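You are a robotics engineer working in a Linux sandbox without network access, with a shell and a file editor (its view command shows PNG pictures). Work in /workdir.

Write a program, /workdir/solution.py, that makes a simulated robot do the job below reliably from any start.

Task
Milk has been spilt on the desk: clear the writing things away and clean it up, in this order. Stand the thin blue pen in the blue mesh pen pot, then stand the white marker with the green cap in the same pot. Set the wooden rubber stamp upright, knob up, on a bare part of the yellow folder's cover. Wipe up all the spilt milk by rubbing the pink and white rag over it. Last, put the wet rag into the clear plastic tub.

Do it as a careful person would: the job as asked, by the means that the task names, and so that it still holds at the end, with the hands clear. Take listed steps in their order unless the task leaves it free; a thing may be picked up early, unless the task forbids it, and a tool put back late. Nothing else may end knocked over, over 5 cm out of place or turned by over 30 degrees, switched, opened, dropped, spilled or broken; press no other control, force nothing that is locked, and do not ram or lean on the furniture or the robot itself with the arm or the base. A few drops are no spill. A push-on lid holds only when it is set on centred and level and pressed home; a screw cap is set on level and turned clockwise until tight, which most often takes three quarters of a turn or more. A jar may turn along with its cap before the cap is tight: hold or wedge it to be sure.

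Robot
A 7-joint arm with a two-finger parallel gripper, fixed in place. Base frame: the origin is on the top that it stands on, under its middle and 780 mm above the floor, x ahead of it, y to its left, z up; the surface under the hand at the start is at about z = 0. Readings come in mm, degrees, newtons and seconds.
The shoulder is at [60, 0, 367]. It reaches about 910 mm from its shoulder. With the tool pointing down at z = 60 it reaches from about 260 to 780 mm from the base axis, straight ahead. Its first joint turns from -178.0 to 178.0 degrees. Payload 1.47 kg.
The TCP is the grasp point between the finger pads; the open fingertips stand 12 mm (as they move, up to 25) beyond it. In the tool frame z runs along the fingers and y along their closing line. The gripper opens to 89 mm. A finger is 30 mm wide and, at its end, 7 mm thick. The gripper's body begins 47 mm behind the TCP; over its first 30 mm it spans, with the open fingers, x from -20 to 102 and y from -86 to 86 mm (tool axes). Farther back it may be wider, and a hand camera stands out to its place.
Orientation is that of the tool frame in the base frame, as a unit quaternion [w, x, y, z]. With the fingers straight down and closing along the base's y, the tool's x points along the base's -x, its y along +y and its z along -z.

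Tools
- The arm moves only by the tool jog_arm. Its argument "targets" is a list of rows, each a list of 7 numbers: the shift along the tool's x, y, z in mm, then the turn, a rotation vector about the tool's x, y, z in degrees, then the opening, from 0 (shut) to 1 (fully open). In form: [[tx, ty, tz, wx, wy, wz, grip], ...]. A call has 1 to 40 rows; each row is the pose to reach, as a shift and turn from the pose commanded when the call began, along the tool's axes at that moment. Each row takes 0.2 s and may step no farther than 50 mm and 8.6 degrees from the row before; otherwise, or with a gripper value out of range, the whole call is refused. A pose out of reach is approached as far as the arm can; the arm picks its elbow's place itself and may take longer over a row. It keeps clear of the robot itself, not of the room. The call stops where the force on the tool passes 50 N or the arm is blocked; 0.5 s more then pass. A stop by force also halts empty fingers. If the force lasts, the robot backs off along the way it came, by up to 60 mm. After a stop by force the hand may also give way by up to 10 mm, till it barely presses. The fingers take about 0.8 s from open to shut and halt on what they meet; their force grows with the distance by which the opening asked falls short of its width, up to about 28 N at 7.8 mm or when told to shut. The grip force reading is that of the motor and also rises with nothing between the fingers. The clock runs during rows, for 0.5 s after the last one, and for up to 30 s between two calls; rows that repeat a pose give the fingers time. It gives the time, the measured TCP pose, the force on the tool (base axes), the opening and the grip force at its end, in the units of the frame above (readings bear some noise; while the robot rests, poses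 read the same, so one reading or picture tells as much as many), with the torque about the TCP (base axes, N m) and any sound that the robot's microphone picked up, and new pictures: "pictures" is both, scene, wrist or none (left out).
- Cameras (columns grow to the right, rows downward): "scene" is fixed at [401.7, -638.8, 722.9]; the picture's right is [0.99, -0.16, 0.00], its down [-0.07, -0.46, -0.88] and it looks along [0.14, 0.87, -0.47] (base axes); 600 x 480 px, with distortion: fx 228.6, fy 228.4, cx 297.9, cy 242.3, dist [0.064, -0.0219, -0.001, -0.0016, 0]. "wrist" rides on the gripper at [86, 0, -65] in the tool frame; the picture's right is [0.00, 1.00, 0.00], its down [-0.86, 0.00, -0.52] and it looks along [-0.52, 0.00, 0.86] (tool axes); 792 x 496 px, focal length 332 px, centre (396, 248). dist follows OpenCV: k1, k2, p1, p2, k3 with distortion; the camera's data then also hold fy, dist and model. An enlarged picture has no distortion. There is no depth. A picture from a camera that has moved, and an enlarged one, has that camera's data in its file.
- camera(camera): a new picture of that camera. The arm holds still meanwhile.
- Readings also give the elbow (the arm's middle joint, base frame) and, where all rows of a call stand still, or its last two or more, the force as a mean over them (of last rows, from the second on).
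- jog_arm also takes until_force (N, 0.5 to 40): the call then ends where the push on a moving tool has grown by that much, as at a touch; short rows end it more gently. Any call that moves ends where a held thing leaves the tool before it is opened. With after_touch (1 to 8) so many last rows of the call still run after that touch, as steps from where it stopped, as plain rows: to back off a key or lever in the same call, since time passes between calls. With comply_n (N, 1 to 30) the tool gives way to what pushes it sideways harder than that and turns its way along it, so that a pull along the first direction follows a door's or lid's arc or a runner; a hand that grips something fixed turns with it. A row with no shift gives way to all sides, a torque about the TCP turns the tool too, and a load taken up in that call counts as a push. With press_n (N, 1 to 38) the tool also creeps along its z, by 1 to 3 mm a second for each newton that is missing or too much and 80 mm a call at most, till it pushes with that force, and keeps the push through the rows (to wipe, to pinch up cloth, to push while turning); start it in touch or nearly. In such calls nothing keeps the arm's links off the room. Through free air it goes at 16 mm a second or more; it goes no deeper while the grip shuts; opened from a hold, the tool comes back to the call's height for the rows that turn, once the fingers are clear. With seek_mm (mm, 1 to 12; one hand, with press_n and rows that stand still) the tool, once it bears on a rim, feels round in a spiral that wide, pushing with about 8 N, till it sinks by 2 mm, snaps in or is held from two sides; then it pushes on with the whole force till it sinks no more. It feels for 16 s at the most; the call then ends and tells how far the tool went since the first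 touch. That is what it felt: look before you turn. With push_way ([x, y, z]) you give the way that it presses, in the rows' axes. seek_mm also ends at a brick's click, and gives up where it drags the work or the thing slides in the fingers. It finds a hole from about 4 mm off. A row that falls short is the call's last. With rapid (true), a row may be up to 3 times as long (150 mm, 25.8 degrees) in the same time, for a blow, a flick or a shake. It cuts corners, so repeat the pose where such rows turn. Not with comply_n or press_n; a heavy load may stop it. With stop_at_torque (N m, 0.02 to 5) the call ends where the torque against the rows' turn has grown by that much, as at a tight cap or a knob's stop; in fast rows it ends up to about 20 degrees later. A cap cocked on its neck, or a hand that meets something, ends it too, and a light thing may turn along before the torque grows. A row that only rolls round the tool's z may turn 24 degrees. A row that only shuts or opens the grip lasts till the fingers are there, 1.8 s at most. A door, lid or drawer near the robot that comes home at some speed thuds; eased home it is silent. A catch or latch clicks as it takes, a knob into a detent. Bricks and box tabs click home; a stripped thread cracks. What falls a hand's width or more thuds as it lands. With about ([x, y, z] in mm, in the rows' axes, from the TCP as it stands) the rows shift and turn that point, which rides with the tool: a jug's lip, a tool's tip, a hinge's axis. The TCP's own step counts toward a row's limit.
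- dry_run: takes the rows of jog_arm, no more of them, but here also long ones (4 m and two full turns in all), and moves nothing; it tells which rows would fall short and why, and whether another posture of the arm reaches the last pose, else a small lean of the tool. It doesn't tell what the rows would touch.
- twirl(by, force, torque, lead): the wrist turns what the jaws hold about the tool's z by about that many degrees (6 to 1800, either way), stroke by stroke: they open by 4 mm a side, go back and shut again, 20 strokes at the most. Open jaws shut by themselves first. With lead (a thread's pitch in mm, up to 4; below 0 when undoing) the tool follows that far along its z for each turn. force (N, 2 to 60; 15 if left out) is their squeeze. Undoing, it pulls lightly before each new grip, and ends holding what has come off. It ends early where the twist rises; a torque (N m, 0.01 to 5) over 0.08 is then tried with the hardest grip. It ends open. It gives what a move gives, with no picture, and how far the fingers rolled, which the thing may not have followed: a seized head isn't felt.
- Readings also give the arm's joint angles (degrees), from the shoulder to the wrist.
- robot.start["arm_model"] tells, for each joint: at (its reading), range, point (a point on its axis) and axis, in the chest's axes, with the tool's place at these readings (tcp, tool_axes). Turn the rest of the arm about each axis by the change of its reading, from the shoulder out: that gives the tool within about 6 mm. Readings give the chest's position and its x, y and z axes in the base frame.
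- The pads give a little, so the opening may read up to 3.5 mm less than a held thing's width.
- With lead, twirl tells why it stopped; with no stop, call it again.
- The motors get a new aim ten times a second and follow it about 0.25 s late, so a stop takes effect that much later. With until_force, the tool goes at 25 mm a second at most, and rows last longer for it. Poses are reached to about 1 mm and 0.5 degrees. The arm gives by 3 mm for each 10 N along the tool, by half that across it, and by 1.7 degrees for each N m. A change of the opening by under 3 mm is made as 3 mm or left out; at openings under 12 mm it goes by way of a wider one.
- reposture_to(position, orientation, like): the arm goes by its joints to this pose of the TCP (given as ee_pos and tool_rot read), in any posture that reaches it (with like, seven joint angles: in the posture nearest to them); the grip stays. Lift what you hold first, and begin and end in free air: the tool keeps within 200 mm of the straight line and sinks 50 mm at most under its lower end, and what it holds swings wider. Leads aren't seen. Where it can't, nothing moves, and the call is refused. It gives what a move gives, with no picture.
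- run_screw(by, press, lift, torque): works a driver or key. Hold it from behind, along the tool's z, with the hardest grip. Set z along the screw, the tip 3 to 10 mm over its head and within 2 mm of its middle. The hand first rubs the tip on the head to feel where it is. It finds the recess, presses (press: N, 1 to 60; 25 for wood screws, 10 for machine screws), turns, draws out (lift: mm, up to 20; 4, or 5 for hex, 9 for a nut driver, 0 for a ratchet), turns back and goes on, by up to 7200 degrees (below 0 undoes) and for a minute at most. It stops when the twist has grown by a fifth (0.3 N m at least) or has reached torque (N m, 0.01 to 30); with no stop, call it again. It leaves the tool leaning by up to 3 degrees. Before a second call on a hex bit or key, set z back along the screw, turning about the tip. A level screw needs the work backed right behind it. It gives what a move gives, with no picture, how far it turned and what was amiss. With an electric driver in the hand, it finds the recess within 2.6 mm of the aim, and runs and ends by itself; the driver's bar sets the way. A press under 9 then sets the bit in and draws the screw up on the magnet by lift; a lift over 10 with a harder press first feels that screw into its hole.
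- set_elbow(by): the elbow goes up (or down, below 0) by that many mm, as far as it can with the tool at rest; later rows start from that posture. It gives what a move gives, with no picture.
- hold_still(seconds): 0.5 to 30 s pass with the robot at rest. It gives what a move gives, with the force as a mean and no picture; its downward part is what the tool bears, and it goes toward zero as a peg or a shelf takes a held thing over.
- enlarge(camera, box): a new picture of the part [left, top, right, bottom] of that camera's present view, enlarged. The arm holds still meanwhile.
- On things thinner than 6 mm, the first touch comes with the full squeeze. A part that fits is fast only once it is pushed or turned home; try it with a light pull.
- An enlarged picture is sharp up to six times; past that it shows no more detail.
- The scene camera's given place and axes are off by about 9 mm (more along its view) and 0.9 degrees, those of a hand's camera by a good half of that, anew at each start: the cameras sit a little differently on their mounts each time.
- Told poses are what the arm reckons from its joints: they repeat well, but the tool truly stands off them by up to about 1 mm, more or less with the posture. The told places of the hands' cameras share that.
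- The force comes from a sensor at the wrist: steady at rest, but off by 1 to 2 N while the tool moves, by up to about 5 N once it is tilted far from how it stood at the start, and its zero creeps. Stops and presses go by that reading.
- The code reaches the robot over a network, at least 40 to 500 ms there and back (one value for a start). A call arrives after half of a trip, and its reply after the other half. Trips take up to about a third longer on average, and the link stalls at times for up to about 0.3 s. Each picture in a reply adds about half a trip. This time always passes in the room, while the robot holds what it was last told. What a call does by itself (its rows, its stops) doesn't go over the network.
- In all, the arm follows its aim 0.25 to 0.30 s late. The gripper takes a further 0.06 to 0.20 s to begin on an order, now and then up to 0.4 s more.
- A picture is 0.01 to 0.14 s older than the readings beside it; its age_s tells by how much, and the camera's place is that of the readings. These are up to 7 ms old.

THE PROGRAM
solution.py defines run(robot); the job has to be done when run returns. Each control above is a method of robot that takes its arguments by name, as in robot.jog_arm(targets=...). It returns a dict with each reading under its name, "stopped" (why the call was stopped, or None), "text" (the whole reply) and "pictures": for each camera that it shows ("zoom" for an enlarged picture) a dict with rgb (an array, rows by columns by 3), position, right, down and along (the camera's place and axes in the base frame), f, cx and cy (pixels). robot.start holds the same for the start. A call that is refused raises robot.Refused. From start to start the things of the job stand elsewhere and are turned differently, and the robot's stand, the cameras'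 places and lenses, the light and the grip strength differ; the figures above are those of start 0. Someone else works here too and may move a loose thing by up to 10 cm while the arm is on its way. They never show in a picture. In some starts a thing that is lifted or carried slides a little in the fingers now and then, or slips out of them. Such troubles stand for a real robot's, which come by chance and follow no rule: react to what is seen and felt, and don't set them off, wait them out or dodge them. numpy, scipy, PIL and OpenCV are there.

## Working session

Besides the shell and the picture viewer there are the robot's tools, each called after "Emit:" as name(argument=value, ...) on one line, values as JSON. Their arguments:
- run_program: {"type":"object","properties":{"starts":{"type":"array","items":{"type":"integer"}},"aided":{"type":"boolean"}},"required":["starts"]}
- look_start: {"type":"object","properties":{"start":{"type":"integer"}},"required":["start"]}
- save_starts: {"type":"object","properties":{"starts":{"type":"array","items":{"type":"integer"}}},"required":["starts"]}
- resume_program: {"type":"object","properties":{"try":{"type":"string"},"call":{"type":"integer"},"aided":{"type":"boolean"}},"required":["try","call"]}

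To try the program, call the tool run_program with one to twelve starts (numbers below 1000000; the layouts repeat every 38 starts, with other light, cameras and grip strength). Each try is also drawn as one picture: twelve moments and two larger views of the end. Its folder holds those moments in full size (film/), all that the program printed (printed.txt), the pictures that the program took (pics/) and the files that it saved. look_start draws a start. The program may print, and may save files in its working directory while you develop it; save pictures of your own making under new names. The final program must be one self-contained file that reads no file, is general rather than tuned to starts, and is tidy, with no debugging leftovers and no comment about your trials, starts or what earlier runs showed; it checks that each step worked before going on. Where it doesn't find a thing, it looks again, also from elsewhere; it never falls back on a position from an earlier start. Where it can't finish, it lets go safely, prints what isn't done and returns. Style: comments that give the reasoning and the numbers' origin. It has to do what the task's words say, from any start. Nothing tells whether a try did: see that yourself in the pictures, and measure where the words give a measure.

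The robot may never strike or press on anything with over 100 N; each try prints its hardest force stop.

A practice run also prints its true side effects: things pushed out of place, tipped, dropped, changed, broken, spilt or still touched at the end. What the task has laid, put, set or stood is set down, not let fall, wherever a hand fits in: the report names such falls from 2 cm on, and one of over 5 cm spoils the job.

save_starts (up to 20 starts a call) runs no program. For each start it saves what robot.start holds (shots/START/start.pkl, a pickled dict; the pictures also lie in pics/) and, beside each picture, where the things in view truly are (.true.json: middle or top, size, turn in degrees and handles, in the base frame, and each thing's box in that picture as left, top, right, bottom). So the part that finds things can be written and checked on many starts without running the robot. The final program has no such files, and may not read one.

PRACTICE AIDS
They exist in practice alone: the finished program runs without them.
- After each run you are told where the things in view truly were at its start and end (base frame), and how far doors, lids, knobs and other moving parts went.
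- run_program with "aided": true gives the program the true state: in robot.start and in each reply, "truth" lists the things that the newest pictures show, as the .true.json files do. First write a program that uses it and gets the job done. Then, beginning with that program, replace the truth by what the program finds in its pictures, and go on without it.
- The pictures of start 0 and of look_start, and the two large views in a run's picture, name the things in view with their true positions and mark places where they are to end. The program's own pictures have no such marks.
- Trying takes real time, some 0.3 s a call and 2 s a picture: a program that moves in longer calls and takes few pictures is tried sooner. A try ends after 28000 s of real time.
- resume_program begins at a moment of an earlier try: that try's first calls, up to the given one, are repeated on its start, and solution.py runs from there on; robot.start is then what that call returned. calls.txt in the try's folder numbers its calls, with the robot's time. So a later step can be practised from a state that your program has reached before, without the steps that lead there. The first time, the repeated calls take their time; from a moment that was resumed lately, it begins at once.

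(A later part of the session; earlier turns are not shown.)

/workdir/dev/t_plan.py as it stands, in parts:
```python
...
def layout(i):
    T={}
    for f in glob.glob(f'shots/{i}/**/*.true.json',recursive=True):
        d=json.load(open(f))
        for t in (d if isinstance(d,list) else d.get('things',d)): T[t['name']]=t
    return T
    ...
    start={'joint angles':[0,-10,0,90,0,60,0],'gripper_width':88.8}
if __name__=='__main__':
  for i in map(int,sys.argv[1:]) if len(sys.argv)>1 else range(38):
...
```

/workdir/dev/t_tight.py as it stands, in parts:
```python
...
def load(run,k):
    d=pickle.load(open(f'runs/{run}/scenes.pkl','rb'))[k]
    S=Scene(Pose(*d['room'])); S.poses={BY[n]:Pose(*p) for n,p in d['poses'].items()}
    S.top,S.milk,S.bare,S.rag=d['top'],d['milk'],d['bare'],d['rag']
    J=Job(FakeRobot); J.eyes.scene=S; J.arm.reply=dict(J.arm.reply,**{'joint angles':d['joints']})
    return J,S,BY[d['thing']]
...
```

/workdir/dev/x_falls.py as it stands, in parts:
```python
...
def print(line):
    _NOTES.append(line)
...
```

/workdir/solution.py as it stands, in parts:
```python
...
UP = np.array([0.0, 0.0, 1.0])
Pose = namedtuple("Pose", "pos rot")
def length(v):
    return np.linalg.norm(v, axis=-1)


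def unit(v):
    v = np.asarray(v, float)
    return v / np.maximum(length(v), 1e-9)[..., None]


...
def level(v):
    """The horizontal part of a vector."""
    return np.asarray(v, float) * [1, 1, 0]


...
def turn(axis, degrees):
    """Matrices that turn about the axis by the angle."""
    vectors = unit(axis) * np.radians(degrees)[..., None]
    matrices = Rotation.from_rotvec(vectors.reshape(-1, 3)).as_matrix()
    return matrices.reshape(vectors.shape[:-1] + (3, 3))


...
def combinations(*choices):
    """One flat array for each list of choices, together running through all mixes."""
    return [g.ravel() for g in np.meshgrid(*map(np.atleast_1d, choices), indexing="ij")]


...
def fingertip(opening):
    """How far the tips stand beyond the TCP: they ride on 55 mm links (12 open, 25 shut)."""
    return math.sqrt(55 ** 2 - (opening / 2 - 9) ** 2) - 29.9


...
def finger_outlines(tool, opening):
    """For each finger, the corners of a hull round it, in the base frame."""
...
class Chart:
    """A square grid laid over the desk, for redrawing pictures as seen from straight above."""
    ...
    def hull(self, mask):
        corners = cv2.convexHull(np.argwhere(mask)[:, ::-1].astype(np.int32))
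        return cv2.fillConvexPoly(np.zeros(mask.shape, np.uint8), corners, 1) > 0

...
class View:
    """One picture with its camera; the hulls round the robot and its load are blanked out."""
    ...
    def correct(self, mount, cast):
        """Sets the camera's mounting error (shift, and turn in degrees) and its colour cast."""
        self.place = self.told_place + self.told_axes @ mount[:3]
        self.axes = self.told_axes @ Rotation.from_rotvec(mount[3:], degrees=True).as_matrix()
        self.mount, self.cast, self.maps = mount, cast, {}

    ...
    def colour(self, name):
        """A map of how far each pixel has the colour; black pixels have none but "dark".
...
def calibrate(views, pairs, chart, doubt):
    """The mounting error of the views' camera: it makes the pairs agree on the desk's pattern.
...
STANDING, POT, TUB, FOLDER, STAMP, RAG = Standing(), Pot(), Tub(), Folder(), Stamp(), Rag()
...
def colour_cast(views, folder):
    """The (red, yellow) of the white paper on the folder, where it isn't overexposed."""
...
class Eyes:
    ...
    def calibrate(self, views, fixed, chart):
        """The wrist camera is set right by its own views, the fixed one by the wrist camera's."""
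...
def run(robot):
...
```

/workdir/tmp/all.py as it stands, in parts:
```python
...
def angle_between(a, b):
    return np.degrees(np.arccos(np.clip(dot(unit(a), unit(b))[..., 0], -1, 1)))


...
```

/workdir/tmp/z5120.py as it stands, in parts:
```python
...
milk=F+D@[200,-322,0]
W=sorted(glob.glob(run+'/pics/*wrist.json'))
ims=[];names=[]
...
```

```bash
cd /workdir && grep -n "milky\|\"white\"\|\"cloth\"" solution.py; sed -n '/^COLOURS/,/^}/p' solution.py; sed -n '/^class View/,/^def overlay/p' solution.py; sed -n '/^class Chart/,/^def patches/p' solution.py | head -80; cat dev/t_milkspot.py; cat dev/replay.py | head -70
```

```text
754:    "white": lambda red, yellow, light: (ramp(np.abs(red), 0.13, 0.07) * ramp(yellow, 0.23, 0.16)
757:                                         * COLOURS["white"](red, yellow, light)),
758:    "milky": lambda red, yellow, light: (ramp(yellow, 0.19, 0.14) * ramp(yellow, -0.12, -0.06)
763:    "cloth": lambda red, yellow, light: ramp(red, 0.04, 0.09) * ramp(yellow, 0.14, 0.22),
1100:MARKER = Stick("marker", 68, 9, [("green", -68, -20, 0.55), ("white", -20, 61, 0.35),
1525:        cloth = (overlay(views, "cloth", chart.points) > 0.85) & seen & self.in_range
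1531:        white = overlay(views, "white", chart.points) > 0.5
1532:        cloth = (overlay(views, "cloth", chart.points) > 0.5) & self.in_range
1559:        milky, white = ([view.sample(view.colour(colour), points) for view in views]
1560:                        for colour in ("milky", "white"))
1561:        shown = seen * np.where(seen.sum(0) > 1.5, milky, white)
1582:        return overlay(views, "cloth", self.chart.points[self.rag] + 10 * UP).mean() > 0.4
2088:            cloth = spots[overlay(views, "cloth", spots) > 0.9]
COLOURS = {
    "blue": lambda red, yellow, light: ramp(yellow, -0.02, -0.26) * ramp(red, 0.05, -0.08),
    "green": lambda red, yellow, light: ramp(red, -0.15, -0.45) * ramp(yellow, 0.05, 0.25),
    "pale green": lambda red, yellow, light: ramp(red, -0.08, -0.22) * ramp(yellow, 0.05, 0.18),
    "yellow": lambda red, yellow, light: (ramp(yellow - 2 * red, 0.3, 0.5) * ramp(yellow, 0.7, 0.95)
                                          * ramp(red, 0.02, 0.12)),
    "wood": lambda red, yellow, light: (ramp(yellow, 0.33, 0.45) * ramp(red, 0.16, 0.22)
                                        * ramp(yellow - 2 * red, 0.42, 0.26)),
    "lilac": lambda red, yellow, light: (ramp(yellow - red, 0.1, -0.04) * ramp(yellow, 0.24, 0.08)
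                                         * ramp(red, 0.04, 0.08) * ramp(red, 0.33, 0.22)),
    "pink": lambda red, yellow, light: (ramp(red, 0.2, 0.35) * ramp(yellow, 0.08, -0.02)
                                        * ramp(light, -1.3, -0.9)),
    "white": lambda red, yellow, light: (ramp(np.abs(red), 0.13, 0.07) * ramp(yellow, 0.23, 0.16)
                                         * ramp(yellow, -0.14, -0.06) * ramp(light, -1.1, -0.7)),
    "ivory": lambda red, yellow, light: (ramp(yellow, 0.01, 0.07) * ramp(yellow - red, -0.04, 0.02)
                                         * COLOURS["white"](red, yellow, light)),
    "milky": lambda red, yellow, light: (ramp(yellow, 0.19, 0.14) * ramp(yellow, -0.12, -0.06)
                                         * ramp(red, 0.25, 0.2) * ramp(light, -1.6, -1.2)),
    "dark": lambda red, yellow, light: (ramp(np.abs(red), 0.2, 0.1) * ramp(light, -0.5, -0.85)
                                        * ramp(np.abs(yellow), 0.3, 0.18)),
    "smooth": lambda red, yellow, light: ramp(blur(np.abs(light - blur(light, 3)), 3), 0.045, 0.02),
    "cloth": lambda red, yellow, light: ramp(red, 0.04, 0.09) * ramp(yellow, 0.14, 0.22),
}
class View:
    """One picture with its camera; the hulls round the robot and its load are blanked out."""

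    def __init__(self, picture, robot=(), load=()):
        self.rgb = np.asarray(picture["rgb"], np.uint8)
        self.focal, self.middle = picture["f"], np.array([picture["cx"], picture["cy"]])
        self.told_axes = np.stack([picture[k] for k in ("right", "down", "along")], -1)
        self.told_place = np.array(picture["position"], float)
        self.robot, self.load = robot, load
        self.correct(np.zeros(6), np.zeros(2))

    def showing_load(self):
        view = copy.copy(self)
        view.load, view.maps = (), {}
        return view

    def correct(self, mount, cast):
        """Sets the camera's mounting error (shift, and turn in degrees) and its colour cast."""
        self.place = self.told_place + self.told_axes @ mount[:3]
        self.axes = self.told_axes @ Rotation.from_rotvec(mount[3:], degrees=True).as_matrix()
        self.mount, self.cast, self.maps = mount, cast, {}

    def pixel(self, points):
        local = (points - self.place) @ self.axes
        return self.middle - 0.5 + self.focal * local[..., :2] / np.maximum(local[..., 2:], 1.0)

    def ray(self, pixels):
        local = (np.asarray(pixels, float) + 0.5 - self.middle) / self.focal
        return np.concatenate([local, np.ones_like(local[..., :1])], -1) @ self.axes.T

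    def on_plane(self, pixels, z=0.0):
        rays = self.ray(pixels)
        return self.place + rays * (z - self.place[2]) / np.minimum(rays[..., 2:], -1e-3)

    def sample(self, image, points):
        return lookup(image, self.pixel(points))

    def logs(self):
        """log(R/G), log(G/B) and the log of the brightness; a slight blur tames the grain."""
        logs = np.log(blur(self.rgb.astype(np.float32), 0.7) + 2)
        return np.dstack([logs[..., 0] - logs[..., 1], logs[..., 1] - logs[..., 2], logs.mean(2)])

    def colour(self, name):
        """A map of how far each pixel has the colour; black pixels have none but "dark".

        All twelve would take 19 MB for each view. No thing has over two, so two are kept.
        """
        if name not in self.maps:
            for old in [each for each in self.maps if each in COLOURS][:-1]:
                del self.maps[old]
            red, yellow, light = np.moveaxis(self.logs, -1, 0)
            share = COLOURS[name](red - self.cast[0], yellow - self.cast[1],
                                  light - np.percentile(light[::4, ::4], 90))
            if name != "dark":
                share = share * ramp(self.rgb.max(2), 18.0, 34.0)
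            self.maps[name] = (share * self.clear).astype(np.float32)
        return self.maps[name]

    def unlike(self, others):
        """How far each pixel differs from what other views show at the same spot of the desk.

        Gives the least and the mean of that, as maps; a spot that none of them shows gets 0.3.
        """
        rows, columns = np.mgrid[0.5:self.rgb.shape[0]:2, 0.5:self.rgb.shape[1]:2]
        pixels = np.dstack([columns, rows])
        spots = self.on_plane(pixels)
        own, clear = lookup(self.logs, pixels), lookup(self.clear, pixels)
        least, total, count = np.ones_like(clear), np.full_like(clear, 0.03), 0.1
        for other in others:
            both = (clear * other.sample(other.clear, spots) > 0.99).astype(np.float32)
            change = (own - other.sample(other.logs, spots)) * both[..., None]
            change[..., :2] -= (self.cast - other.cast) * both[..., None]
            # Exposure and the arm's soft shadow change the brightness of wide areas.
            change[..., 2] -= blur(change[..., 2], 14) / (blur(both, 14) + 1e-3)
            unlike = ramp(blur(length(blur(change, 0.8)), 1.0), 0.07, 0.18)
            least = np.where(both > 0, np.minimum(least, unlike), least)
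            total, count = total + both * unlike, count + both
        return [cv2.resize(each.astype(np.float32), self.rgb.shape[1::-1])
                for each in (np.minimum(least, total / count), total / count)]

    def mark_raised_wood(self, survey, first_survey):
        """Adds the colour "raised wood": wood where other views show something else on the desk.

        The cloth's orange has the stamp's colour, but it lies flat and looks alike from all sides.
        A stamp that has fallen over is low as well; but it is new to its place.
        """
        least, mean = self.unlike([view for view in survey if length(view.place - self.place) > 60])
        # The least misses where the stamp overlaps itself; the mean also marks what it hides.
        raised = (least + mean) / 2
        if survey is not first_survey:      # cloth that has been uncovered is new too, but flat
            raised = np.maximum(raised, np.minimum(self.unlike(first_survey)[0], 3 * mean))
        self.maps["raised wood"] = self.colour("wood") * raised

    @property
    def clear(self):
        """1 where the picture shows the room, 0 where it is blanked out."""
        if "clear" not in self.maps:
            self.maps["clear"] = mask = np.ones(self.rgb.shape[:2], np.float32)
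            for corners in (*self.robot, *self.load):
                pixels = np.round(np.clip(self.pixel(corners), -2e4, 2e4)).astype(np.int32)
                cv2.fillConvexPoly(mask, cv2.convexHull(pixels), 0.0)
        return self.maps["clear"]


def matched_pixels(first, second, chart):
    """Pixels of two views that show the same spots, matched in their redrawn top views."""
    greys, seen = [], True
    for view in (first, second):
        grey = np.log(view.sample(view.rgb.astype(np.float32).mean(2), chart.points) + 8)
        # Taking out the local mean makes the match blind to shadows and exposure.
        grey = blur(grey, 1.0) - blur(grey, 12)
        greys.append(np.clip(128 + 200 * grey, 0, 255).astype(np.uint8))
        seen = seen & (view.sample(view.clear, chart.points) > 0.99)
    seen = cv2.erode(seen.astype(np.uint8), chart.disc(50))
    corners = cv2.goodFeaturesToTrack(greys[0], 250, 0.08, 10, mask=seen, blockSize=9)
    if corners is None:
        return np.zeros((0, 2)), np.zeros((0, 2))
    flow = dict(winSize=(21, 21), maxLevel=3)
    there, found, misfit = cv2.calcOpticalFlowPyrLK(greys[0], greys[1], corners, None, **flow)
    back = cv2.calcOpticalFlowPyrLK(greys[1], greys[0], there, None, **flow)[0]
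    good = ((found > 0) & (misfit < 14) & (length(back - corners) < 0.4))[:, 0]
    return (first.pixel(chart.point(*corners[good, 0].T)),
            second.pixel(chart.point(*there[good, 0].T)))


def calibrate(views, pairs, chart, doubt):
    """The mounting error of the views' camera: it makes the pairs agree on the desk's pattern.

    doubt is its stated size (mm, degrees), which holds the fit where matches are few.
    Also returns how many matches agree.
    """
    matches = [(a, b, *matched_pixels(a, b, chart)) for a, b in pairs]

    def misfit(mount):
        for view in views:
            view.correct(mount, view.cast)
        errors = [(a.on_plane(in_a) - b.on_plane(in_b))[:, :2].ravel()
                  for a, b, in_a, in_b in matches]
        return np.concatenate(errors + [mount / np.repeat(doubt, 3)])

    mount = views[0].mount
    # Matches on things above the desk disagree; a narrowing robust loss drops them.
    for scale in (8.0, 3.0, 1.2, 0.5):
        mount = optimize.least_squares(misfit, mount, loss="cauchy", f_scale=scale,
                                       x_scale=[1, 1, 1, 0.1, 0.1, 0.1], max_nfev=25).x
    return mount, int((np.abs(misfit(mount)) < 1).sum() / 2)


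def cast_between(views, known, points):
    """The colour cast of the views' camera, from spots that views of a known cast show as well."""
    changes = []
    for a, b in itertools.product(views, known):
        both = points[a.sample(a.clear, points) * b.sample(b.clear, points) > 0.99]
        changes.append((a.sample(a.logs, both) - b.sample(b.logs, both))[:, :2] + b.cast)
    return np.median(np.vstack(changes + [np.zeros((1, 2))]), 0)


# ----------------------------------------------------------------------------------
# Finding things. A rigid thing is a set of coloured edges; its pose is the one at which
# the pictures show each colour inside its edge and not outside. Sizes are from pictures.
# ----------------------------------------------------------------------------------

# A faint edge may have its own colour on both sides; there any step in the picture counts.
Edge = namedtuple("Edge", "colour weight inside outside faint", defaults=[False])
Fit = namedtuple("Fit", "pose score")


def edge(colour, weight, points, outward, depths, faint=False):
    """Pairs of probes astride an outline; mixed depths give both a wide and a sharp optimum."""
    depth = np.resize(np.array(depths, float), points.shape[-2])[:, None]
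    return Edge(colour, weight, points - depth * outward, points + depth * outward, faint)


def circle(count):
    return heading(np.arange(count) * 360 / count)


def yaws(step, span=360):
    return turn(UP, np.arange(0.0, span, step))


def oblong(half_x, half_y, count):
    """Points along the straight parts of a rectangle's four sides, and their outward normals."""
    normals = np.repeat(circle(4), count, 0)
    along = np.cross(UP, normals) * np.tile(np.linspace(-0.75, 0.75, count), 4)[:, None]
    return (normals + along) * [half_x, half_y, 0], normals


class Stick:
    """A pen or marker. Its z runs from the end that should stand uppermost to the other one."""
    sure = 0.55                          # the least score that is taken for a sighting
    slants, best_slant = np.arange(40, 101, 10), 58      # between the fingers and its lower end
    rise = 118.0                         # it comes down from 20 mm over the pot's rim
    rolls = np.arange(0.0, 360, 15)      # the turns about its axis at which it can lie

    def __init__(self, name, half, radius, bands, holds, pot_allowance):
        self.name, self.half, self.radius = name, half, radius
        self.pot_allowance = pot_allowance      # makes up for the contrast that is lost in the pot
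        self.bands = bands      # colour, from, to, weight
        # Place along z, and its cost: near an end, for the pot is deep; the middle if need be.
        self.holds = holds + [(place, 15) for place in (-23, -8, 8, 23)]
        self.colour, begin, end, _ = bands[0]
        self.coloured = np.linspace(begin + 20, end - 20, 3)
        self.spheres = np.array([(0, 0, z, radius)
                                 for z in np.linspace(radius - half, half - radius, 15)])

    def ends(self, pose):
        """Both ends, the lower one first."""
        reach = self.half * pose.rot[:, 2] * math.copysign(1, pose.rot[2, 2])
        return pose.pos - reach, pose.pos + reach

    def solid(self, pose):
        return rod(*self.ends(pose), self.radius + 1)

    def edges(self, eye):
        front = unit(level(eye))[:, None]
        side = np.cross(UP, front)
        for colour, begin, end, weight in self.bands:
            count = max(2, round((end - begin) / 8))
            middle = np.linspace(begin + 3, end - 3, count).repeat(2)[:, None] * UP
            outward = side * np.resize([1, -1], 2 * count)[:, None]
            yield edge(colour, 0.75 * weight, middle + self.radius * outward, outward,
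                       [2, 2, 3.5, 3.5])
            ends = np.tile([begin, end], 3)[:, None] * UP + 0.8 * self.radius * front
            yield edge(colour, 0.25 * weight, ends, np.tile([-1, 1], 3)[:, None] * UP,
                       [1.5, 1.5, 3, 3, 6, 6])


class Standing:
    """The marker on one of its flat ends. Both are green, and from above little else shows."""

    def edges(self, eye):
        outward, top = circle(12), np.sign(eye[:, None, 2:]) * MARKER.half * UP
        yield edge("pale green", 0.85, top + MARKER.radius * outward, outward, [2, 3.5])
        cap = MARKER.coloured[:, None] * UP + 0.8 * MARKER.radius * unit(level(eye))[:, None]
< truncated lines 273-337 >
        outward = circle(20) @ frame(towards, np.cross(towards, UP + 1e-3)).mT
        yield edge("wood", 0.45, knob + self.radius * outward, outward, [1.3], faint=True)
        yield edge("wood", -0.25, knob + 0.6 * self.radius * outward, outward, [1.3], faint=True)
        yield edge("raised wood", 0.1, knob + self.radius * outward, outward, [3, 7])
        # The block's outline is made of two of the four rounded edges along each axis.
        axes, signs, shares = combinations(range(3), [1, -1], [-0.7, 0, 0.7])
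        along = np.eye(3)[axes]
        outward = signs[:, None] * unit(np.cross(along, eye[:, None]))
        rim = (np.sign(outward) + shares[:, None] * along + UP) * (self.half - 1.6)
        yield edge("wood", 0.25, rim, outward, [1.3], faint=True)
        core = np.vstack([knob + 10 * circle(8), np.outer([25, 35, 45, 53, 61, 70], UP),
                          np.stack(combinations([-24, -10, 10, 24], [-9, 9], 16), -1)])
        yield Edge("raised wood", 0.3, core, None)


class Block:
    """The stamp's block, with its z along its long side. It is pinched between sole and top."""
    place, radius = Pose(Stamp.half[2] * UP, turn([0, 1, 0], 90.0)), Stamp.half[2]
    # 29 mm out, a finger passes the handle's foot and still has 17 mm of the block.
    holds, slants, best_slant = [(-29, 10), (29, 10)], np.arange(70, 131, 10), 90


class Rag:
    """A pinched fold holds the fingers 3.6 mm apart; the rest hangs 145 mm below their tips."""
    name, radius, rise = "rag", 1.0, 185.0
    spheres = np.array([(0, 0, -80, 45), (0, 0, -125, 45.0)])
    hull = np.vstack([radius * circle(8) + z * UP
                      for radius, z in ((22, 8), (60, -70), (60, -155))])


PEN = Stick("pen", 71, 4.8, [("blue", -62, 20, 0.65), ("dark", 20, 53, 0.35)],
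            [(-52, 0), (-45, 0.4), (-36, 1.5), (42, 2.5), (34, 3.5)], 0.19)
MARKER = Stick("marker", 68, 9, [("green", -68, -20, 0.55), ("white", -20, 61, 0.35),
                                 ("green", 61, 68, 0.1)],
               [(-52, 0), (-45, 0.4), (-37, 1.5), (52, 1), (45, 1.4), (37, 2.5)], 0.27)
STANDING, POT, TUB, FOLDER, STAMP, RAG = Standing(), Pot(), Tub(), Folder(), Stamp(), Rag()
RIGID = (POT, TUB, PEN, MARKER, STAMP)      # the pot first: the sticks are also sought in it


def contrast(view, part, inside, outside):
    """How clearly the view shows an edge at each pair of probes, and whether it shows them."""
    colour, seen = lookup(view.colour(part.colour), inside), lookup(view.clear, inside)
    if outside is None:
        return colour, seen
    seen = seen * lookup(view.clear, outside)
    if part.faint:
        step = ramp(length(lookup(view.logs, inside) - lookup(view.logs, outside)), 0.04, 0.2)
        return step * (0.3 + 0.7 * colour), seen
    return colour - lookup(view.colour(part.colour), outside), seen


def probe(thing, poses, views):
    """For each edge: its weight, each probe's contrast summed over views, and how many see it."""
    for parts in zip(*(thing.edges(apply(poses.rot.mT, view.place - poses.pos)) for view in views)):
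        total, sight = 0, 0
        for view, part in zip(views, parts):
            values, seen = contrast(view, part, *(
                None if probes is None else view.pixel(poses.pos[:, None] + probes @ poses.rot.mT)
                for probes in (part.inside, part.outside)))
            total, sight = total + values * seen, sight + seen
        yield parts[0].weight, total, sight


def score(thing, poses, views):
    """For each pose, the mean contrast across the thing's edges: 1 at best, about 0 by chance."""
    # What few of the views show, or only in part, doesn't count in full.
    enough = np.interp(len(views), [1, 2, 7], [0.6, 0.8, 2.5])
    return sum(weight * total.mean(1) / np.maximum(sight.mean(1), enough)
               for weight, total, sight in probe(thing, poses, views))


def share_in_view(thing, poses, view):
    return np.mean([sight.mean(1) for _, _, sight in probe(thing, poses, [view])], 0)


def change_since(thing, poses, view, earlier):
    """The share of a thing's contrast that has changed since earlier views from the same place.

    Only probes count that are in sight both times; 0.15 is added to the whole, for the noise.
    """
    change, whole = 0, 0.15
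    for (weight, now, seen), (_, then, sight) in zip(probe(thing, poses, [view]),
                                                     probe(thing, poses, earlier)):
        then = then / np.maximum(sight, 1)
        change = change + weight * (then * seen - now * np.minimum(sight, 1)).mean(1)
        whole = whole + weight * then.mean(1)
    return np.abs(change) / np.maximum(whole, 0.15)


def freedoms(shifts, turns):
    """The ways in which a fit may move a thing: rows of a shift and a turn, each a first step."""
    return np.array([[*s, 0, 0, 0] for s in shifts] + [[0, 0, 0, *t] for t in turns], float)


SLIDING = freedoms(4 * np.eye(3)[:2], [6 * UP])
FLOATING = freedoms(4 * np.eye(3), 4 * np.eye(3))


def fit(thing, starts, views, ways, keep=8, doubt=lambda poses: 0):
    """Cross-entropy search: a cloud of poses round each good start draws in on its best sixth."""
    def merit(poses):
        return score(thing, poses, views) - doubt(poses)

    poses = pick(starts, np.argsort(-merit(starts))[:keep])
    random, count, size = np.random.default_rng(0), len(poses.pos), 18 * len(ways)
    mean, cloud = np.zeros((count, 1, len(ways))), np.tile(np.eye(len(ways)), (count, 1, 1))

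    def moved(steps):
        moves = steps @ ways
        turns = turn(moves[..., 3:], length(moves[..., 3:]))
        return Pose((poses.pos[:, None] + moves[..., :3]).reshape(-1, 3),
                    (turns @ poses.rot[:, None]).reshape(-1, 3, 3))

    for rounds in range(3 * len(ways)):
        steps = random.normal(size=(len(mean), size, len(ways))) @ np.linalg.cholesky(cloud).mT
        scores = merit(moved(mean + steps)).reshape(-1, size)
        best = np.take_along_axis(steps, np.argsort(-scores)[:, :size // 6, None], 1)
        mean = mean + best.mean(1, keepdims=True)
        cloud = 0.4 * cloud + 0.6 * best.mT @ best / (size // 6)
        if rounds == 3:      # by now the two best clouds have shown themselves
            left = np.argsort(-scores.max(1))[:2]
            poses, mean, cloud = pick(poses, left), mean[left], cloud[left]
    scores = merit(moved(mean))
    return Fit(pick(moved(mean), scores.argmax()), scores.max())


def fit_in_pot(stick, pot, views):
    """The likeliest of all the ways in which a stick can stand in the pot.

    The pen's blue is lost against the pot's, so a stroke of its colour also counts where it is
    darker than both its sides. A view counts as far as it shows the stick from the side.
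    """
    disc = (35 - stick.radius) * np.vstack([k / 4 * circle(max(6 * k, 1)) for k in range(5)])
    mouth = np.vstack([disc[:37], (37 - stick.radius) * circle(60)]) + (POT.height - 2) * UP
    foot, top, sign = combinations(range(len(disc)), range(len(mouth)), [1, -1])
    upward = unit(mouth[top] - disc[foot])
    poses = Pose(pot.pos + disc[foot] + 3 * UP + stick.half * upward,
                 frame(sign[:, None] * upward, np.array([0, 1.0, 0])))
    scores, axes = stick.pot_allowance, poses.rot[:, None, :, 2]
    for colour, begin, end, _ in stick.bands:
        middle = poses.pos[:, None] + np.arange(begin + 4, end, 8.0)[:, None] * axes
        total, sight = 0, 0
        for view in views:
            side, pixels = np.cross(axes, unit(view.place - middle)), view.pixel(middle)
            across = view.pixel(middle + stick.radius * unit(side)) - pixels
            maps = np.dstack([view.colour(colour), view.logs[..., 2]])
            left, right, *inner = (lookup(maps, pixels + radii * across)
                                   for radii in (-1.55, 1.55, -0.5, 0.5))
            share, light = np.moveaxis(np.mean(inner, 0), -1, 0)
            steps = [np.maximum(share - beside[..., 0],
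                                share * ramp(beside[..., 1] - light, 0, 0.25))
                     for beside in (left, right)]
            seen = lookup(view.clear, pixels) * ramp(length(side), 0.1, 0.45)
            total, sight = total + (np.minimum(*steps) * seen).mean(1), sight + seen.mean(1)
        scores = scores + total / np.maximum(sight, 1.3) / len(stick.bands)
    return Fit(pick(poses, scores.argmax()), scores.max())


def overlay(views, colour, points):
class Chart:
    """A square grid laid over the desk, for redrawing pictures as seen from straight above."""

    def __init__(self, centre, half, step):
        self.step = step
        self.corner = level(centre) - [half, half, 0]
        ticks = np.arange(0, 2 * half + step / 2, step)
        x, y = np.meshgrid(ticks, ticks)
        self.points = self.corner + np.stack([x, y, np.zeros_like(x)], -1)

    def point(self, column, row):
        return self.corner + self.step * np.stack([column, row, np.zeros_like(row)], -1)

    def cell(self, points):
        return (points - self.corner)[..., :2] / self.step

    def disc(self, diameter):
        size = 2 * round(diameter / self.step / 2) + 1
        return cv2.getStructuringElement(cv2.MORPH_ELLIPSE, (size, size))

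    def grown(self, mask, by):
        """The mask with its outline moved outward by so many mm; inward, if below 0."""
        change = cv2.dilate if by > 0 else cv2.erode
        return change(mask.astype(np.uint8), self.disc(2 * abs(by))) > 0

    def opened(self, mask, radius):
        return self.grown(self.grown(mask, -radius), radius)

    def closed(self, mask, radius):
        return self.grown(self.grown(mask, radius), -radius)

    def hull(self, mask):
        corners = cv2.convexHull(np.argwhere(mask)[:, ::-1].astype(np.int32))
        return cv2.fillConvexPoly(np.zeros(mask.shape, np.uint8), corners, 1) > 0

    def swept(self, path, radius):
        """The cells within a radius of the line through these points."""
        cells = np.round(self.cell(path)).astype(np.int32)
        line = cv2.polylines(np.zeros(self.points.shape[:2], np.uint8), [cells], False, 1)
        return self.grown(line, radius)

    def area(self, mask):
        return mask.sum() * self.step ** 2

    def depth(self, mask):
        """How far each cell lies inside the mask."""
        return ndimage.distance_transform_edt(mask) * self.step


def ramp(x, zero, one):
    """0 at the first limit and 1 at the second, level beyond both."""
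    return np.clip((x - zero) / (one - zero), 0, 1)


# How far a pixel has each colour, from red = log(R/G) and yellow = log(G/B), both 0 on the
# white paper, and light, which is 0 on the brighter parts of the picture. Measured (red,
# yellow): pen and pot (-0.27, -0.38), cap (-0.6, 0.64; a third of that in glare), folder
# (0.32, 1.45), wood (0.3, 0.57), tub (0.11, 0.03), milk (-0.01, 0.07), the rag's pink
# (0.5, -0.15) and ivory (0.04, 0.12), the desk cloth's cream (0.12, 0.28), brown (0.35, 0.3)
# and orange (0.26, 0.62).
COLOURS = {
    "blue": lambda red, yellow, light: ramp(yellow, -0.02, -0.26) * ramp(red, 0.05, -0.08),
    "green": lambda red, yellow, light: ramp(red, -0.15, -0.45) * ramp(yellow, 0.05, 0.25),
    "pale green": lambda red, yellow, light: ramp(red, -0.08, -0.22) * ramp(yellow, 0.05, 0.18),
    "yellow": lambda red, yellow, light: (ramp(yellow - 2 * red, 0.3, 0.5) * ramp(yellow, 0.7, 0.95)
                                          * ramp(red, 0.02, 0.12)),
    "wood": lambda red, yellow, light: (ramp(yellow, 0.33, 0.45) * ramp(red, 0.16, 0.22)
                                        * ramp(yellow - 2 * red, 0.42, 0.26)),
    "lilac": lambda red, yellow, light: (ramp(yellow - red, 0.1, -0.04) * ramp(yellow, 0.24, 0.08)
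                                         * ramp(red, 0.04, 0.08) * ramp(red, 0.33, 0.22)),
    "pink": lambda red, yellow, light: (ramp(red, 0.2, 0.35) * ramp(yellow, 0.08, -0.02)
                                        * ramp(light, -1.3, -0.9)),
    "white": lambda red, yellow, light: (ramp(np.abs(red), 0.13, 0.07) * ramp(yellow, 0.23, 0.16)
                                         * ramp(yellow, -0.14, -0.06) * ramp(light, -1.1, -0.7)),
    "ivory": lambda red, yellow, light: (ramp(yellow, 0.01, 0.07) * ramp(yellow - red, -0.04, 0.02)
                                         * COLOURS["white"](red, yellow, light)),
    "milky": lambda red, yellow, light: (ramp(yellow, 0.19, 0.14) * ramp(yellow, -0.12, -0.06)
                                         * ramp(red, 0.25, 0.2) * ramp(light, -1.6, -1.2)),
    "dark": lambda red, yellow, light: (ramp(np.abs(red), 0.2, 0.1) * ramp(light, -0.5, -0.85)
                                        * ramp(np.abs(yellow), 0.3, 0.18)),
import sys; sys.path.insert(0,'dev')
from lib import *
import re
run=sys.argv[1]; spot=np.array(eval(sys.argv[2]),float); L=runlog(run)
log=open(sorted(glob.glob(f'runs/{run}'))[-1]+'/log.txt').read()
E={m[0]:(np.array(eval(m[1])),np.array(eval(m[2]))) for m in re.findall(r'calibration (\w+) (\[.*?\]) (\[.*?\])',log)}
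print(E)
ims=[];names=[]
ch=Chart(spot,90,0.75)
for n in map(int,sys.argv[3:]):
    cam='wrist' if L[n][0]=='camera' else 'scene'
    tool=pose_at(L,n); st=state(L,n)
    robot=finger_outlines(tool,st['gripper_width'])
    if cam=='scene': robot+=arm_outlines(tool,np.array(st['joint angles']))
    tips=tool.pos+fingertip(0)*tool.rot[:,2]
    v=View(pic(L,n),robot,[tips+np.vstack([RAG.hull,-RAG.hull@tool.rot.T])]); v.correct(*E[cam])
    a=v.sample(v.rgb,ch.points)[::-1]; m=v.sample(v.colour('milky'),ch.points)[::-1]; c=v.sample(v.clear,ch.points)[::-1]
    b=np.dstack([m*255,m*255,np.maximum(m*255,120*(1-c))]).astype(np.uint8)
    ims.append(np.vstack([a,b])); names.append(str(n))
    print(n,cam,v.sample(v.logs,spot[None])-[*v.cast,0],v.sample(v.clear,spot[None]), v.place)
mont(ims,6,'tmp/a.png',names)
# replays a logged run against given sources; hooks may be added by the caller
import glob,pickle,sys,cv2,numpy as np
def load(src='/workdir/src'):
    G={}
    text=''.join(open(f).read() for f in sorted(glob.glob(src+'/p*.py')))
    name='/workdir/tmp/all_%s.py'%src.strip('/').split('/')[-1]; open(name,'w').write(text)
    exec(compile(text,name,'exec'),G); return G
class End(BaseException): pass
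class Fake:
    class Refused(Exception): pass
    def __init__(s,prefix):
        s.L=pickle.load(open(sorted(glob.glob(f'/workdir/runs/{prefix}'))[-1]+'/log.pkl','rb')); s.i=0; s.n=0; s.truth={}
        s.start=s.dec(s.L[0][2])
    def dec(s,r):
        r=dict(r); r['pictures']={k:dict(p,rgb=cv2.imdecode(p['rgb'],1)) for k,p in r['pictures'].items()}
        for t in r.get('truth') or []: s.truth[t['name']]=t
        return r
    def __getattr__(s,name):
        def call(**kw):
            s.i+=1
            if s.i>=len(s.L) or s.L[s.i][0]!=name: raise End(f'diverged at {s.i} {name}')
            r=s.L[s.i][2]
            if isinstance(r,str): raise s.Refused(r)
            s.n+=1
            return s.dec(r)
        return call
```

```bash
cd /workdir && sed -n '/^class Eyes/,/def look_for_milk/p' solution.py | sed -n 1,75p; sed -n '/def find_folder/,/^class Job/p' solution.py | sed -n 14,75p; sed -n '/^def overlay/,/^def [a-z_]*(/p' solution.py | head -12; grep -n "Chart(" solution.py; cat runs/063_start5120/pics/351_wrist.json | head -c 600; ls runs | awk -F_ '{print $1}' | uniq -c | tail -16 | tr '\n' ' '; nproc
```

```text
class Eyes:
    """Takes pictures with both cameras, and keeps the scene up to date by them."""

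    def __init__(self, robot, arm):
        self.robot, self.arm = robot, arm
        self.fixed = robot.camera(camera="scene")["pictures"]["scene"]
        self.errors = dict.fromkeys(("wrist", "scene"), (np.zeros(6), np.zeros(2)))
        self.calibrated = set()
        self.scene = None
        self.misses = 0      # how many surveys in a row have failed to show everything

    def solids(self):
        if self.scene is None:      # until the desk is known, stay above the screen's height
            return STAND + [lambda p: p[..., 2] - 310]
        return self.scene.solids()

    def view(self, picture, camera):
        arm, tool, load = self.arm, self.arm.pose, []
        robot = finger_outlines(tool, arm.width)
        if camera == "scene":
            robot += arm_outlines(tool, arm.joints)
        if arm.limp:      # once it is bunched up, it also stands out along the fingers
            tips = tool.pos + fingertip(0) * tool.rot[:, 2]
            load = [tips + np.vstack([RAG.hull, -RAG.hull @ tool.rot.T])]
        elif len(arm.load):
            load = [outline_round(carried(tool, arm.load) + [0, 0, 0, 3])]
        view = View(picture, robot, load)
        view.correct(*self.errors[camera])
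        return view

    def snap(self):
        return self.view(self.robot.camera(camera="wrist")["pictures"]["wrist"], "wrist")

    def watch(self, point, width):
        """The fixed camera's enlarged view of so many mm round a point, or of the nearest part."""
        whole = View(self.fixed)
        local = (point - whole.place) @ whole.axes
        slope = local[:2] / max(local[2], 150)
        distortion = 1 + self.fixed["dist"][0] * min(slope @ slope, 1)
        middle = whole.middle + whole.focal * slope * distortion
        size = np.array(whole.rgb.shape[1::-1], float)
        half = size / 2 * np.clip(whole.focal * width / max(local[2], 150) / size[0], 1 / 6, 0.9)
        middle = np.clip(middle, half + 1, size - half - 1)
        box = np.round([*(middle - half), *(middle + half)]).astype(int).tolist()
        return self.view(self.robot.enlarge(camera="scene", box=box)["pictures"]["zoom"], "scene")

    def watched(self, point, width=460):
        """A list with that view, provided that the fixed camera has been set right."""
        return [self.watch(point, width)] if "scene" in self.calibrated else []

    def blocking(self, plan, rise):
        """How far (0 to 1) the arm hides what is under the hand from the fixed camera."""
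        sight = [rod(np.array(self.fixed["position"]), plan.pose.pos * [1, 1, 0.4], 0)]
        tool, links = forward([plan.joints])
        return np.mean([ramp(min(gap(sight, links - drop, LINK_RADII),
                                 gap_at(sight, shifted(tool, -drop), BODY_SPHERES)), 35, -15)
                        for drop in (0, rise * UP)])

    def in_plain_view(self, options, rise):
        """The plans in a new order, which counts it against them to block the fixed camera."""
        return sorted(options[:300], key=lambda plan: plan.cost + 4 * self.blocking(plan, rise))

    def look(self, poses, cost):
        """A list with the view from the best of these poses; empty if none can be reached."""
        arm, solids = self.arm, self.solids()
        cost = cost + tightness(arm.clearance(poses, solids), 40, 15)
        for option in rank(cost, [poses], solids, arm.joints)[:3]:
            if arm.travel(option.joints, solids):
                return [self.snap()]
        return []

    def look_from(self, eye, target, top):
        """Looks from about there; the eye may give way outward or upward, the picture may turn."""
        out, up, roll = combinations([0, 50], [0, 50], [0, -15, 15, -30, 30, -60, 60])
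        eyes = eye + np.outer(out, unit(level(eye))) + np.outer(up, UP)
            if folder is not None:
                return folder
        raise Trouble("the yellow folder is nowhere to be seen")

    def survey(self, held):
        """Looks the whole desk over and finds everything on it anew.

        After each survey that has missed something, all the viewpoints shift another way.
        """
        self.scene = scene = self.scene or Scene(self.find_folder())
        axes, views, fixed = scene.room.rot, [], []
        shift = 60 * heading(110.0 * self.misses) * (self.misses > 0)
        self.misses += 1      # until the end shows otherwise
        for number, (eye, target, top) in enumerate(SURVEY):
            views += self.look_from(axes @ (eye + shift), axes @ target, bearing(axes[:, 0]) + top)
            if number % 2:
                fixed.append(self.watch(axes @ [540, 20, 0], 800))
        if len(views) < 3:
            raise Trouble("the desk can't be looked over")
        self.calibrate(views, fixed, Chart(axes @ [520, 0, 0], 480, 1.5))
        scene.survey, scene.first_survey = views, scene.first_survey or views
        stamped = STAMP in scene.poses and scene.inside_cover(scene.poses[STAMP].pos) > 0
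        if not stamped or scene.cover_has_moved(views):      # the stamp would hide part of it
            scene.map_cover(views)
        if scene.milk is None:
            scene.map_top(views)
            scene.map_milk(views)
        if held is not RAG:
            scene.map_rag(views)
        scene.lost = [thing for thing in RIGID if thing is not held and not self.locate(thing)]
        scene.earlier = {thing: fixed for thing in RIGID if thing is not held}
        for view in views:      # the views are kept for long, so they are kept small
            view.maps.clear()
        if not scene.lost and scene.milk is not None and scene.rag is not None:
            self.misses = 0

    def calibrate(self, views, fixed, chart):
        """The wrist camera is set right by its own views, the fixed one by the wrist camera's."""
        if "wrist" not in self.calibrated:
            mount, agreeing = calibrate(views, itertools.combinations(views, 2), chart, [5, 0.5])
            cast = colour_cast(views, self.scene.poses[FOLDER])
            self.set_right("wrist", views, mount, cast, agreeing)
        if "scene" not in self.calibrated:
            pairs = list(itertools.product(fixed, views))
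            for _ in range(2):      # it starts far off, and finds more matches the second time
                mount, agreeing = calibrate(fixed, pairs, chart, [10, 0.9])
            spots = chart.points[::8, ::8].reshape(-1, 3)
            cloth = spots[overlay(views, "cloth", spots) > 0.9]
            self.set_right("scene", fixed, mount, cast_between(fixed, views, cloth), agreeing)

    def set_right(self, camera, views, mount, cast, agreeing):
        self.errors[camera] = mount, cast
        for view in views:
            view.correct(mount, cast)
        if agreeing > 100:      # good views give several hundred
            self.calibrated.add(camera)

    def locate(self, thing):
        """Seeks a thing in the survey, and from close by if its fit is weak; tells if it is found.

        One that isn't found may only be hidden, so its earlier place is still kept clear.
        """
def overlay(views, colour, points):
    """How far the views that see these points agree that they have the colour."""
    total = sum(view.sample(view.colour(colour), points) for view in views)
    return total / np.maximum(sum(view.sample(view.clear, points) for view in views), 1)


def peaks(chart, values, size, count):
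1263:    chart = Chart(np.array([400.0, 0.0, 0.0]), 900, 4.0)
1319:        self.chart = Chart(self.in_room(-80, -200), 560, 2.5)
2060:        self.calibrate(views, fixed, Chart(axes @ [520, 0, 0], 480, 1.5))
{"position": [294.8, 460.7, 341.1], "right": [-0.5039, -0.8638, -0.0016], "down": [-0.848, 0.495, -0.1892], "along": [0.1643, -0.094, -0.982], "f": 332.1, "cx": 396.0, "cy": 248.0, "age_s": 0.045}     10 048       8 049       6 050      10 051      10 052       1 053       6 054      10 055       3 056       2 057       6 058       6 059      10 060       4 061      10 062      10 063 2
```

```bash
cd /workdir && sed -n '/^def colour_cast/,/^def [a-z_]*(/p' solution.py | head -20; sed -n '/^def viewpoints_past/,/^class /p' solution.py | head -24; cat > dev/t_drops.py <<'E'
# caches, for each run, the calibrated milk looks (wrist) and the first survey
import sys; sys.path.insert(0,'dev')
from t_plan import *
import pickle, itertools
from multiprocessing import Pool
def raw(f):
    d=json.load(open(f)); d['rgb']=cv2.imread(f[:-5]+'.png')[...,::-1].copy(); return {k:(np.array(v) if isinstance(v,list) else v) for k,v in d.items()}
def tool_of(p):
    r,d,a=p['right'],p['down'],p['along']
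    x=unit(-0.856*d-0.517*a); z=unit(-0.517*d+0.856*a); R=np.stack([x,r,z],-1)
    return Pose(p['position']-R@[86,0,-65],R)
def view(p,width,rag):
    t=tool_of(p); tips=t.pos+fingertip(0)*t.rot[:,2]
    return View(p,finger_outlines(t,width),[tips+np.vstack([RAG.hull,-RAG.hull@t.rot.T])] if rag else [])
def one(run):
  try:
    n=int(run.split('start')[1]); T=layout(n%38); f=T['yellow folder']; D=turn(UP,f['yaw']-6); F=level(f['centre'])
    milk=F+D@[200,-322,0]
    W=sorted(glob.glob(run+'/pics/*wrist.json')); J=[json.load(open(x)) for x in W]
    first=[view(raw(x),89,False) for x,j in list(zip(W,J))[1:8] if 380<j['position'][2]<560][:4]
    mount,ag=calibrate(first,itertools.combinations(first,2),Chart(D@[520,0,0],480,2.0),[5,.5])
    for v in first: v.correct(mount,np.zeros(2))
    cast=colour_cast(first,Pose(np.array(f['centre'],float),turn(UP,f['yaw'])))
    looks=[]
    for i,(x,j) in enumerate(zip(W,J)):
        d=length(np.array(j['position'])-milk)
        if i>len(W)*0.55 and 385<d<440:
            p=raw(x); v=view(p,3.6,False); v.correct(mount,cast)
            if v.colour('pink')[280:,250:550].mean()>0.02: looks.append((i,x))
    pickle.dump(dict(run=run,milk=milk,mount=mount,cast=cast,first=[x for x,j in list(zip(W,J))[1:8] if 380<j['position'][2]<560][:4],looks=looks,n=len(W)),open('tmp/drops/'+run[5:]+'.pkl','wb'))
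    return run[5:],ag,np.round(cast,2).tolist(),[i for i,_ in looks],len(W)
  except Exception as e: return run,repr(e)
if __name__=='__main__':
    os.makedirs('tmp/drops',exist_ok=True)
    runs=sorted(sum([glob.glob('runs/'+a) for a in sys.argv[1:]],[]))
    with Pool(2) as p:
        for r in p.imap(one,runs): print(r,flush=True)
E
time OMP_NUM_THREADS=1 python dev/t_drops.py '063_*'
```

```text
def colour_cast(views, folder):
    """The (red, yellow) of the white paper on the folder, where it isn't overexposed."""
    grid = np.stack(combinations(*[range(-110, 111, 6)] * 2, 0), -1)
    points, samples = folder.pos + grid @ folder.rot.T, []
    for view in views:
        logs = view.sample(view.logs, points)[view.sample(view.clear, points) > 0.99]
        samples.append(logs[(length(logs[:, :2]) < 0.25) & (logs[:, 2] > 4) & (logs[:, 2] < 5.45)])
    samples = np.vstack(samples)
    return np.median(samples[:, :2], 0) if len(samples) > 30 else np.zeros(2)


class Scene:
    """The latest pose of each rigid thing, and the areas that paper, rag and milk cover."""

    def __init__(self, folder):
        self.poses = {FOLDER: folder}
        self.room = Pose(level(folder.pos), turn(UP, bearing(folder.rot[:, 0])))
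        self.chart = Chart(self.in_room(-80, -200), 560, 2.5)
        self.survey, self.lost = [], []      # the latest survey's views, and what they didn't show
        self.first_survey = []               # shows what the desk was like before anything fell
def viewpoints_past(target):
    """Eyes round a point, and tool poses that aim past it, so that no hanging rag hides it."""
    azimuth, tilt, past = combinations(np.arange(0.0, 360, 15), [34.0, 42.0], [60, -60])
    eyes, aims = target - 410 * leaning(azimuth, tilt), leaning(azimuth + past, tilt - 15)
    return eyes, viewpoints(eyes, eyes + aims, heading(azimuth + past))


def grips_across(part, pose, ground, opening, depth):
    """Grips across a part's axis, with the fingers slanting toward the end that is to go down."""
    axis = pose.rot[:, 2]
    hold, slant, roll, flip = combinations(range(len(part.holds)), part.slants,
                                           np.arange(0.0, 360, 5), [1, -1])
    place, cost = np.array(part.holds, float)[hold].T
    point, down = pose.pos + np.outer(place, axis), -np.outer(np.sign(place), axis)
    across = turn(axis, roll) @ unit(np.cross(UP, axis) + [0, 1e-3, 0])
    inward = np.cross(across, down)
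    angle = np.radians(slant)[:, None]
    rot = frame(np.cos(angle) * down + np.sin(angle) * inward, flip[:, None] * across)

    # A thin thing is taken with the pads' lower corners, a thick one with their middles.
    shut = 2 * part.radius
    on_pad = np.outer(-np.clip(rot[:, 2, 0] / 0.4, -1, 1), [max(15 - part.radius, 0), 0, 0]) \
        + [0, 0, fingertip(shut) - min(depth, 1.6 * part.radius)]
    pos = point - apply(rot, on_pad)
('063_start5112', 186, [0.05000000074505806, 0.0], [42, 43], 54)
('063_start5113', 199, [0.03999999910593033, 0.0], [], 63)
('063_start5114', 168, [0.09000000357627869, 0.009999999776482582], [], 49)
('063_start5115', 217, [0.05999999865889549, -0.03999999910593033], [], 49)
('063_start5116', 256, [0.05000000074505806, -0.019999999552965164], [], 49)
('063_start5117', 220, [0.03999999910593033, -0.029999999329447746], [], 57)
('063_start5118', 193, [-0.03999999910593033, -0.09000000357627869], [], 49)
('063_start5119', 224, [0.07000000029802322, -0.009999999776482582], [], 49)
('063_start5120', 149, [0.03999999910593033, -0.05999999865889549], [], 73)
('063_start5121', 235, [-0.0, -0.05999999865889549], [], 77)
real	0m4.368s
user	0m6.852s
sys	0m0.690s
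```

```bash
cd /workdir && python - <<'E'
import re
s=open('dev/t_drops.py').read()
old=s[s.index("        if i>len(W)*0.55"):s.index("    pickle.dump")]
new='''        ray=milk-np.array(j['position'])
        if i>len(W)*0.5 and 385<d<440 and 29<angle_between(-ray,UP)<47 and 25<angle_between(ray,np.array(j['along']))<42 and 17<angle_between(-np.array(j['along']),UP)<29: looks.append((i,x))
'''
open('dev/t_drops.py','w').write(s.replace(old,new).replace("np.round(cast,2).tolist(),",""))
E
time OMP_NUM_THREADS=1 python dev/t_drops.py '04[89]_*' '05*' '06*' | tr '\n' ' ' | sed 's/_start/ /g; s/[()'"'"',]//g' | cut -c1-4500
```

```text
048 5052 151 [38 41] 49 048 5053 142 [28] 49 048 5054 235 [] 57 048 5055 208 [] 63 048 5056 161 [] 57 048 5057 180 [] 49 048 5058 218 [38] 55 048 5059 163 [43 44] 63 048 5060 178 [29 30] 49 048 5061 225 [] 115 049 494 245 [] 73 049 495 178 [] 95 049 500 183 [] 86 049 501 222 [] 48 049 505 209 [] 83 049 510 200 [] 112 049 512 224 [] 85 049 518 245 [] 94 050 520 199 [63] 65 050 521 229 [78 92 93] 126 050 523 229 [] 48 050 526 161 [] 52 050 529 182 [] 67 050 534 187 [72] 75 051 5062 160 [] 57 051 5063 202 [] 49 051 5064 175 [29 30] 49 051 5065 212 [] 49 051 5066 232 [] 64 051 5067 207 [] 49 051 5068 228 [29 30] 49 051 5069 177 [] 49 051 5070 197 [] 52 051 5071 201 [47] 66 052 5072 225 [28] 49 052 5073 234 [29 30 42] 49 052 5074 167 [39] 58 052 5075 204 [] 49 052 5076 176 [29 30] 49 052 5077 198 [84 98 99 120] 126 052 5078 242 [] 57 052 5079 221 [38 41 49 50] 69 052 5080 192 [] 49 052 5081 243 [] 49 053 5077 200 [22] 41 054 535 189 [] 34 054 537 171 [] 45 054 541 205 [] 32 054 546 216 [] 25 054 560 99 [] 27 054 562 183 [] 25 055 5082 166 [31 39 40] 59 055 5083 216 [] 49 055 5084 172 [] 49 055 5085 193 [35 36] 57 055 5086 161 [30] 49 055 5087 320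 [] 49 055 5088 196 [] 49 055 5089 181 [] 90 055 5090 183 [38] 49 055 5091 158 [29] 49 056 5082 159 [21] 23 056 5083 220 [] 37 056 5086 160 [] 15 runs/057 563 "IndexErrorlist index out of range" runs/057 564 "IndexErrorlist index out of range" 058 5073 234 [] 15 058 5076 171 [] 22 058 5082 155 [21] 23 058 5083 218 [] 15 058 5085 194 [] 22 058 5086 155 [] 15 059 5073 232 [] 15 059 5076 174 [] 22 059 5082 161 [21] 23 059 5083 219 [] 15 059 5085 191 [] 15 059 5089 182 [] 15 060 5092 254 [27] 49 060 5093 189 [] 66 060 5094 176 [37 38] 57 060 5095 208 [29] 49 060 5096 213 [47] 58 060 5097 178 [38 39] 58 060 5098 185 [] 133 060 5099 219 [] 57 060 5100 170 [29 30] 49 060 5101 194 [37 38] 57 061 5072 225 [] 49 061 5084 174 [] 57 061 5093 194 [47 48] 67 061 5098 179 [41] 49 062 5102 180 [] 57 062 5103 207 [29 30] 49 062 5104 213 [46] 70 062 5105 195 [] 56 062 5106 243 [] 49 062 5107 162 [37 38] 57 062 5108 202 [29 30] 49 062 5109 177 [30] 49 062 5110 204 [56 57] 76 062 5111 235 [47] 54 063 5112 186 [30] 54 063 5113 199 [43 44] 63 063 5114 168 [] 49 063 5115 217 [30] 49 063 5116 256 [] 49 063 5117 220 [] 57 063 5118 193 [] 49 063 5119 224 [] 49 063 5120 149 [37 38] 73 063 5121 235 [] 77 
real	0m30.547s
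user	0m50.483s
sys	0m3.200s
```

```bash
cd /workdir && python - <<'E'
import sys; sys.path.insert(0,'dev')
from t_drops import *
for r in ('063_start5120','063_start5114','063_start5116'):
    d=pickle.load(open(f'tmp/drops/{r}.pkl','rb')); W=sorted(glob.glob(d['run']+'/pics/*wrist.json'))
    out=[]
    for i,x in enumerate(W):
        j=json.load(open(x)); ray=d['milk']-np.array(j['position'])
        if i>len(W)*.5 and 340<length(ray)<450: out.append('%d:%s d%d t%d o%d a%d'%(i,x[-14:-11],length(ray),angle_between(-ray,UP),angle_between(ray,np.array(j['along'])),angle_between(-np.array(j['along']),UP)))
    print(r,' | '.join(out))
E
```

```text
063_start5120 37:220 d411 t41 o35 a18 | 38:223 d411 t41 o35 a18 | 39:228 d349 t35 o34 a1 | 45:273 d413 t34 o29 a11 | 46:279 d404 t32 o28 a11 | 48:292 d448 t15 o15 a0 | 56:319 d409 t33 o28 a10 | 57:326 d406 t32 o29 a11 | 61:351 d411 t33 o29 a10 | 62:358 d405 t32 o28 a10 | 64:372 d441 t47 o66 a30 | 65:374 d440 t47 o68 a29 | 68:381 d447 t15 o15 a1
063_start5114 26:230 d404 t35 o53 a26 | 27:232 d389 t32 o54 a30 | 29:236 d412 t34 o29 a10 | 30:238 d414 t34 o30 a10 | 37:288 d416 t35 o31 a10 | 38:290 d406 t32 o28 a10 | 39:295 d348 t34 o72 a43 | 40:305 d365 t34 o56 a30 | 41:307 d379 t37 o56 a27 | 44:314 d445 t14 o14 a0
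063_start5116 25:169 d399 t67 o26 a57 | 27:210 d374 t28 o47 a23 | 29:215 d409 t33 o29 a10 | 30:217 d410 t34 o30 a10 | 31:222 d346 t32 o40 a8 | 37:267 d407 t33 o28 a10 | 38:269 d409 t33 o29 a10
```

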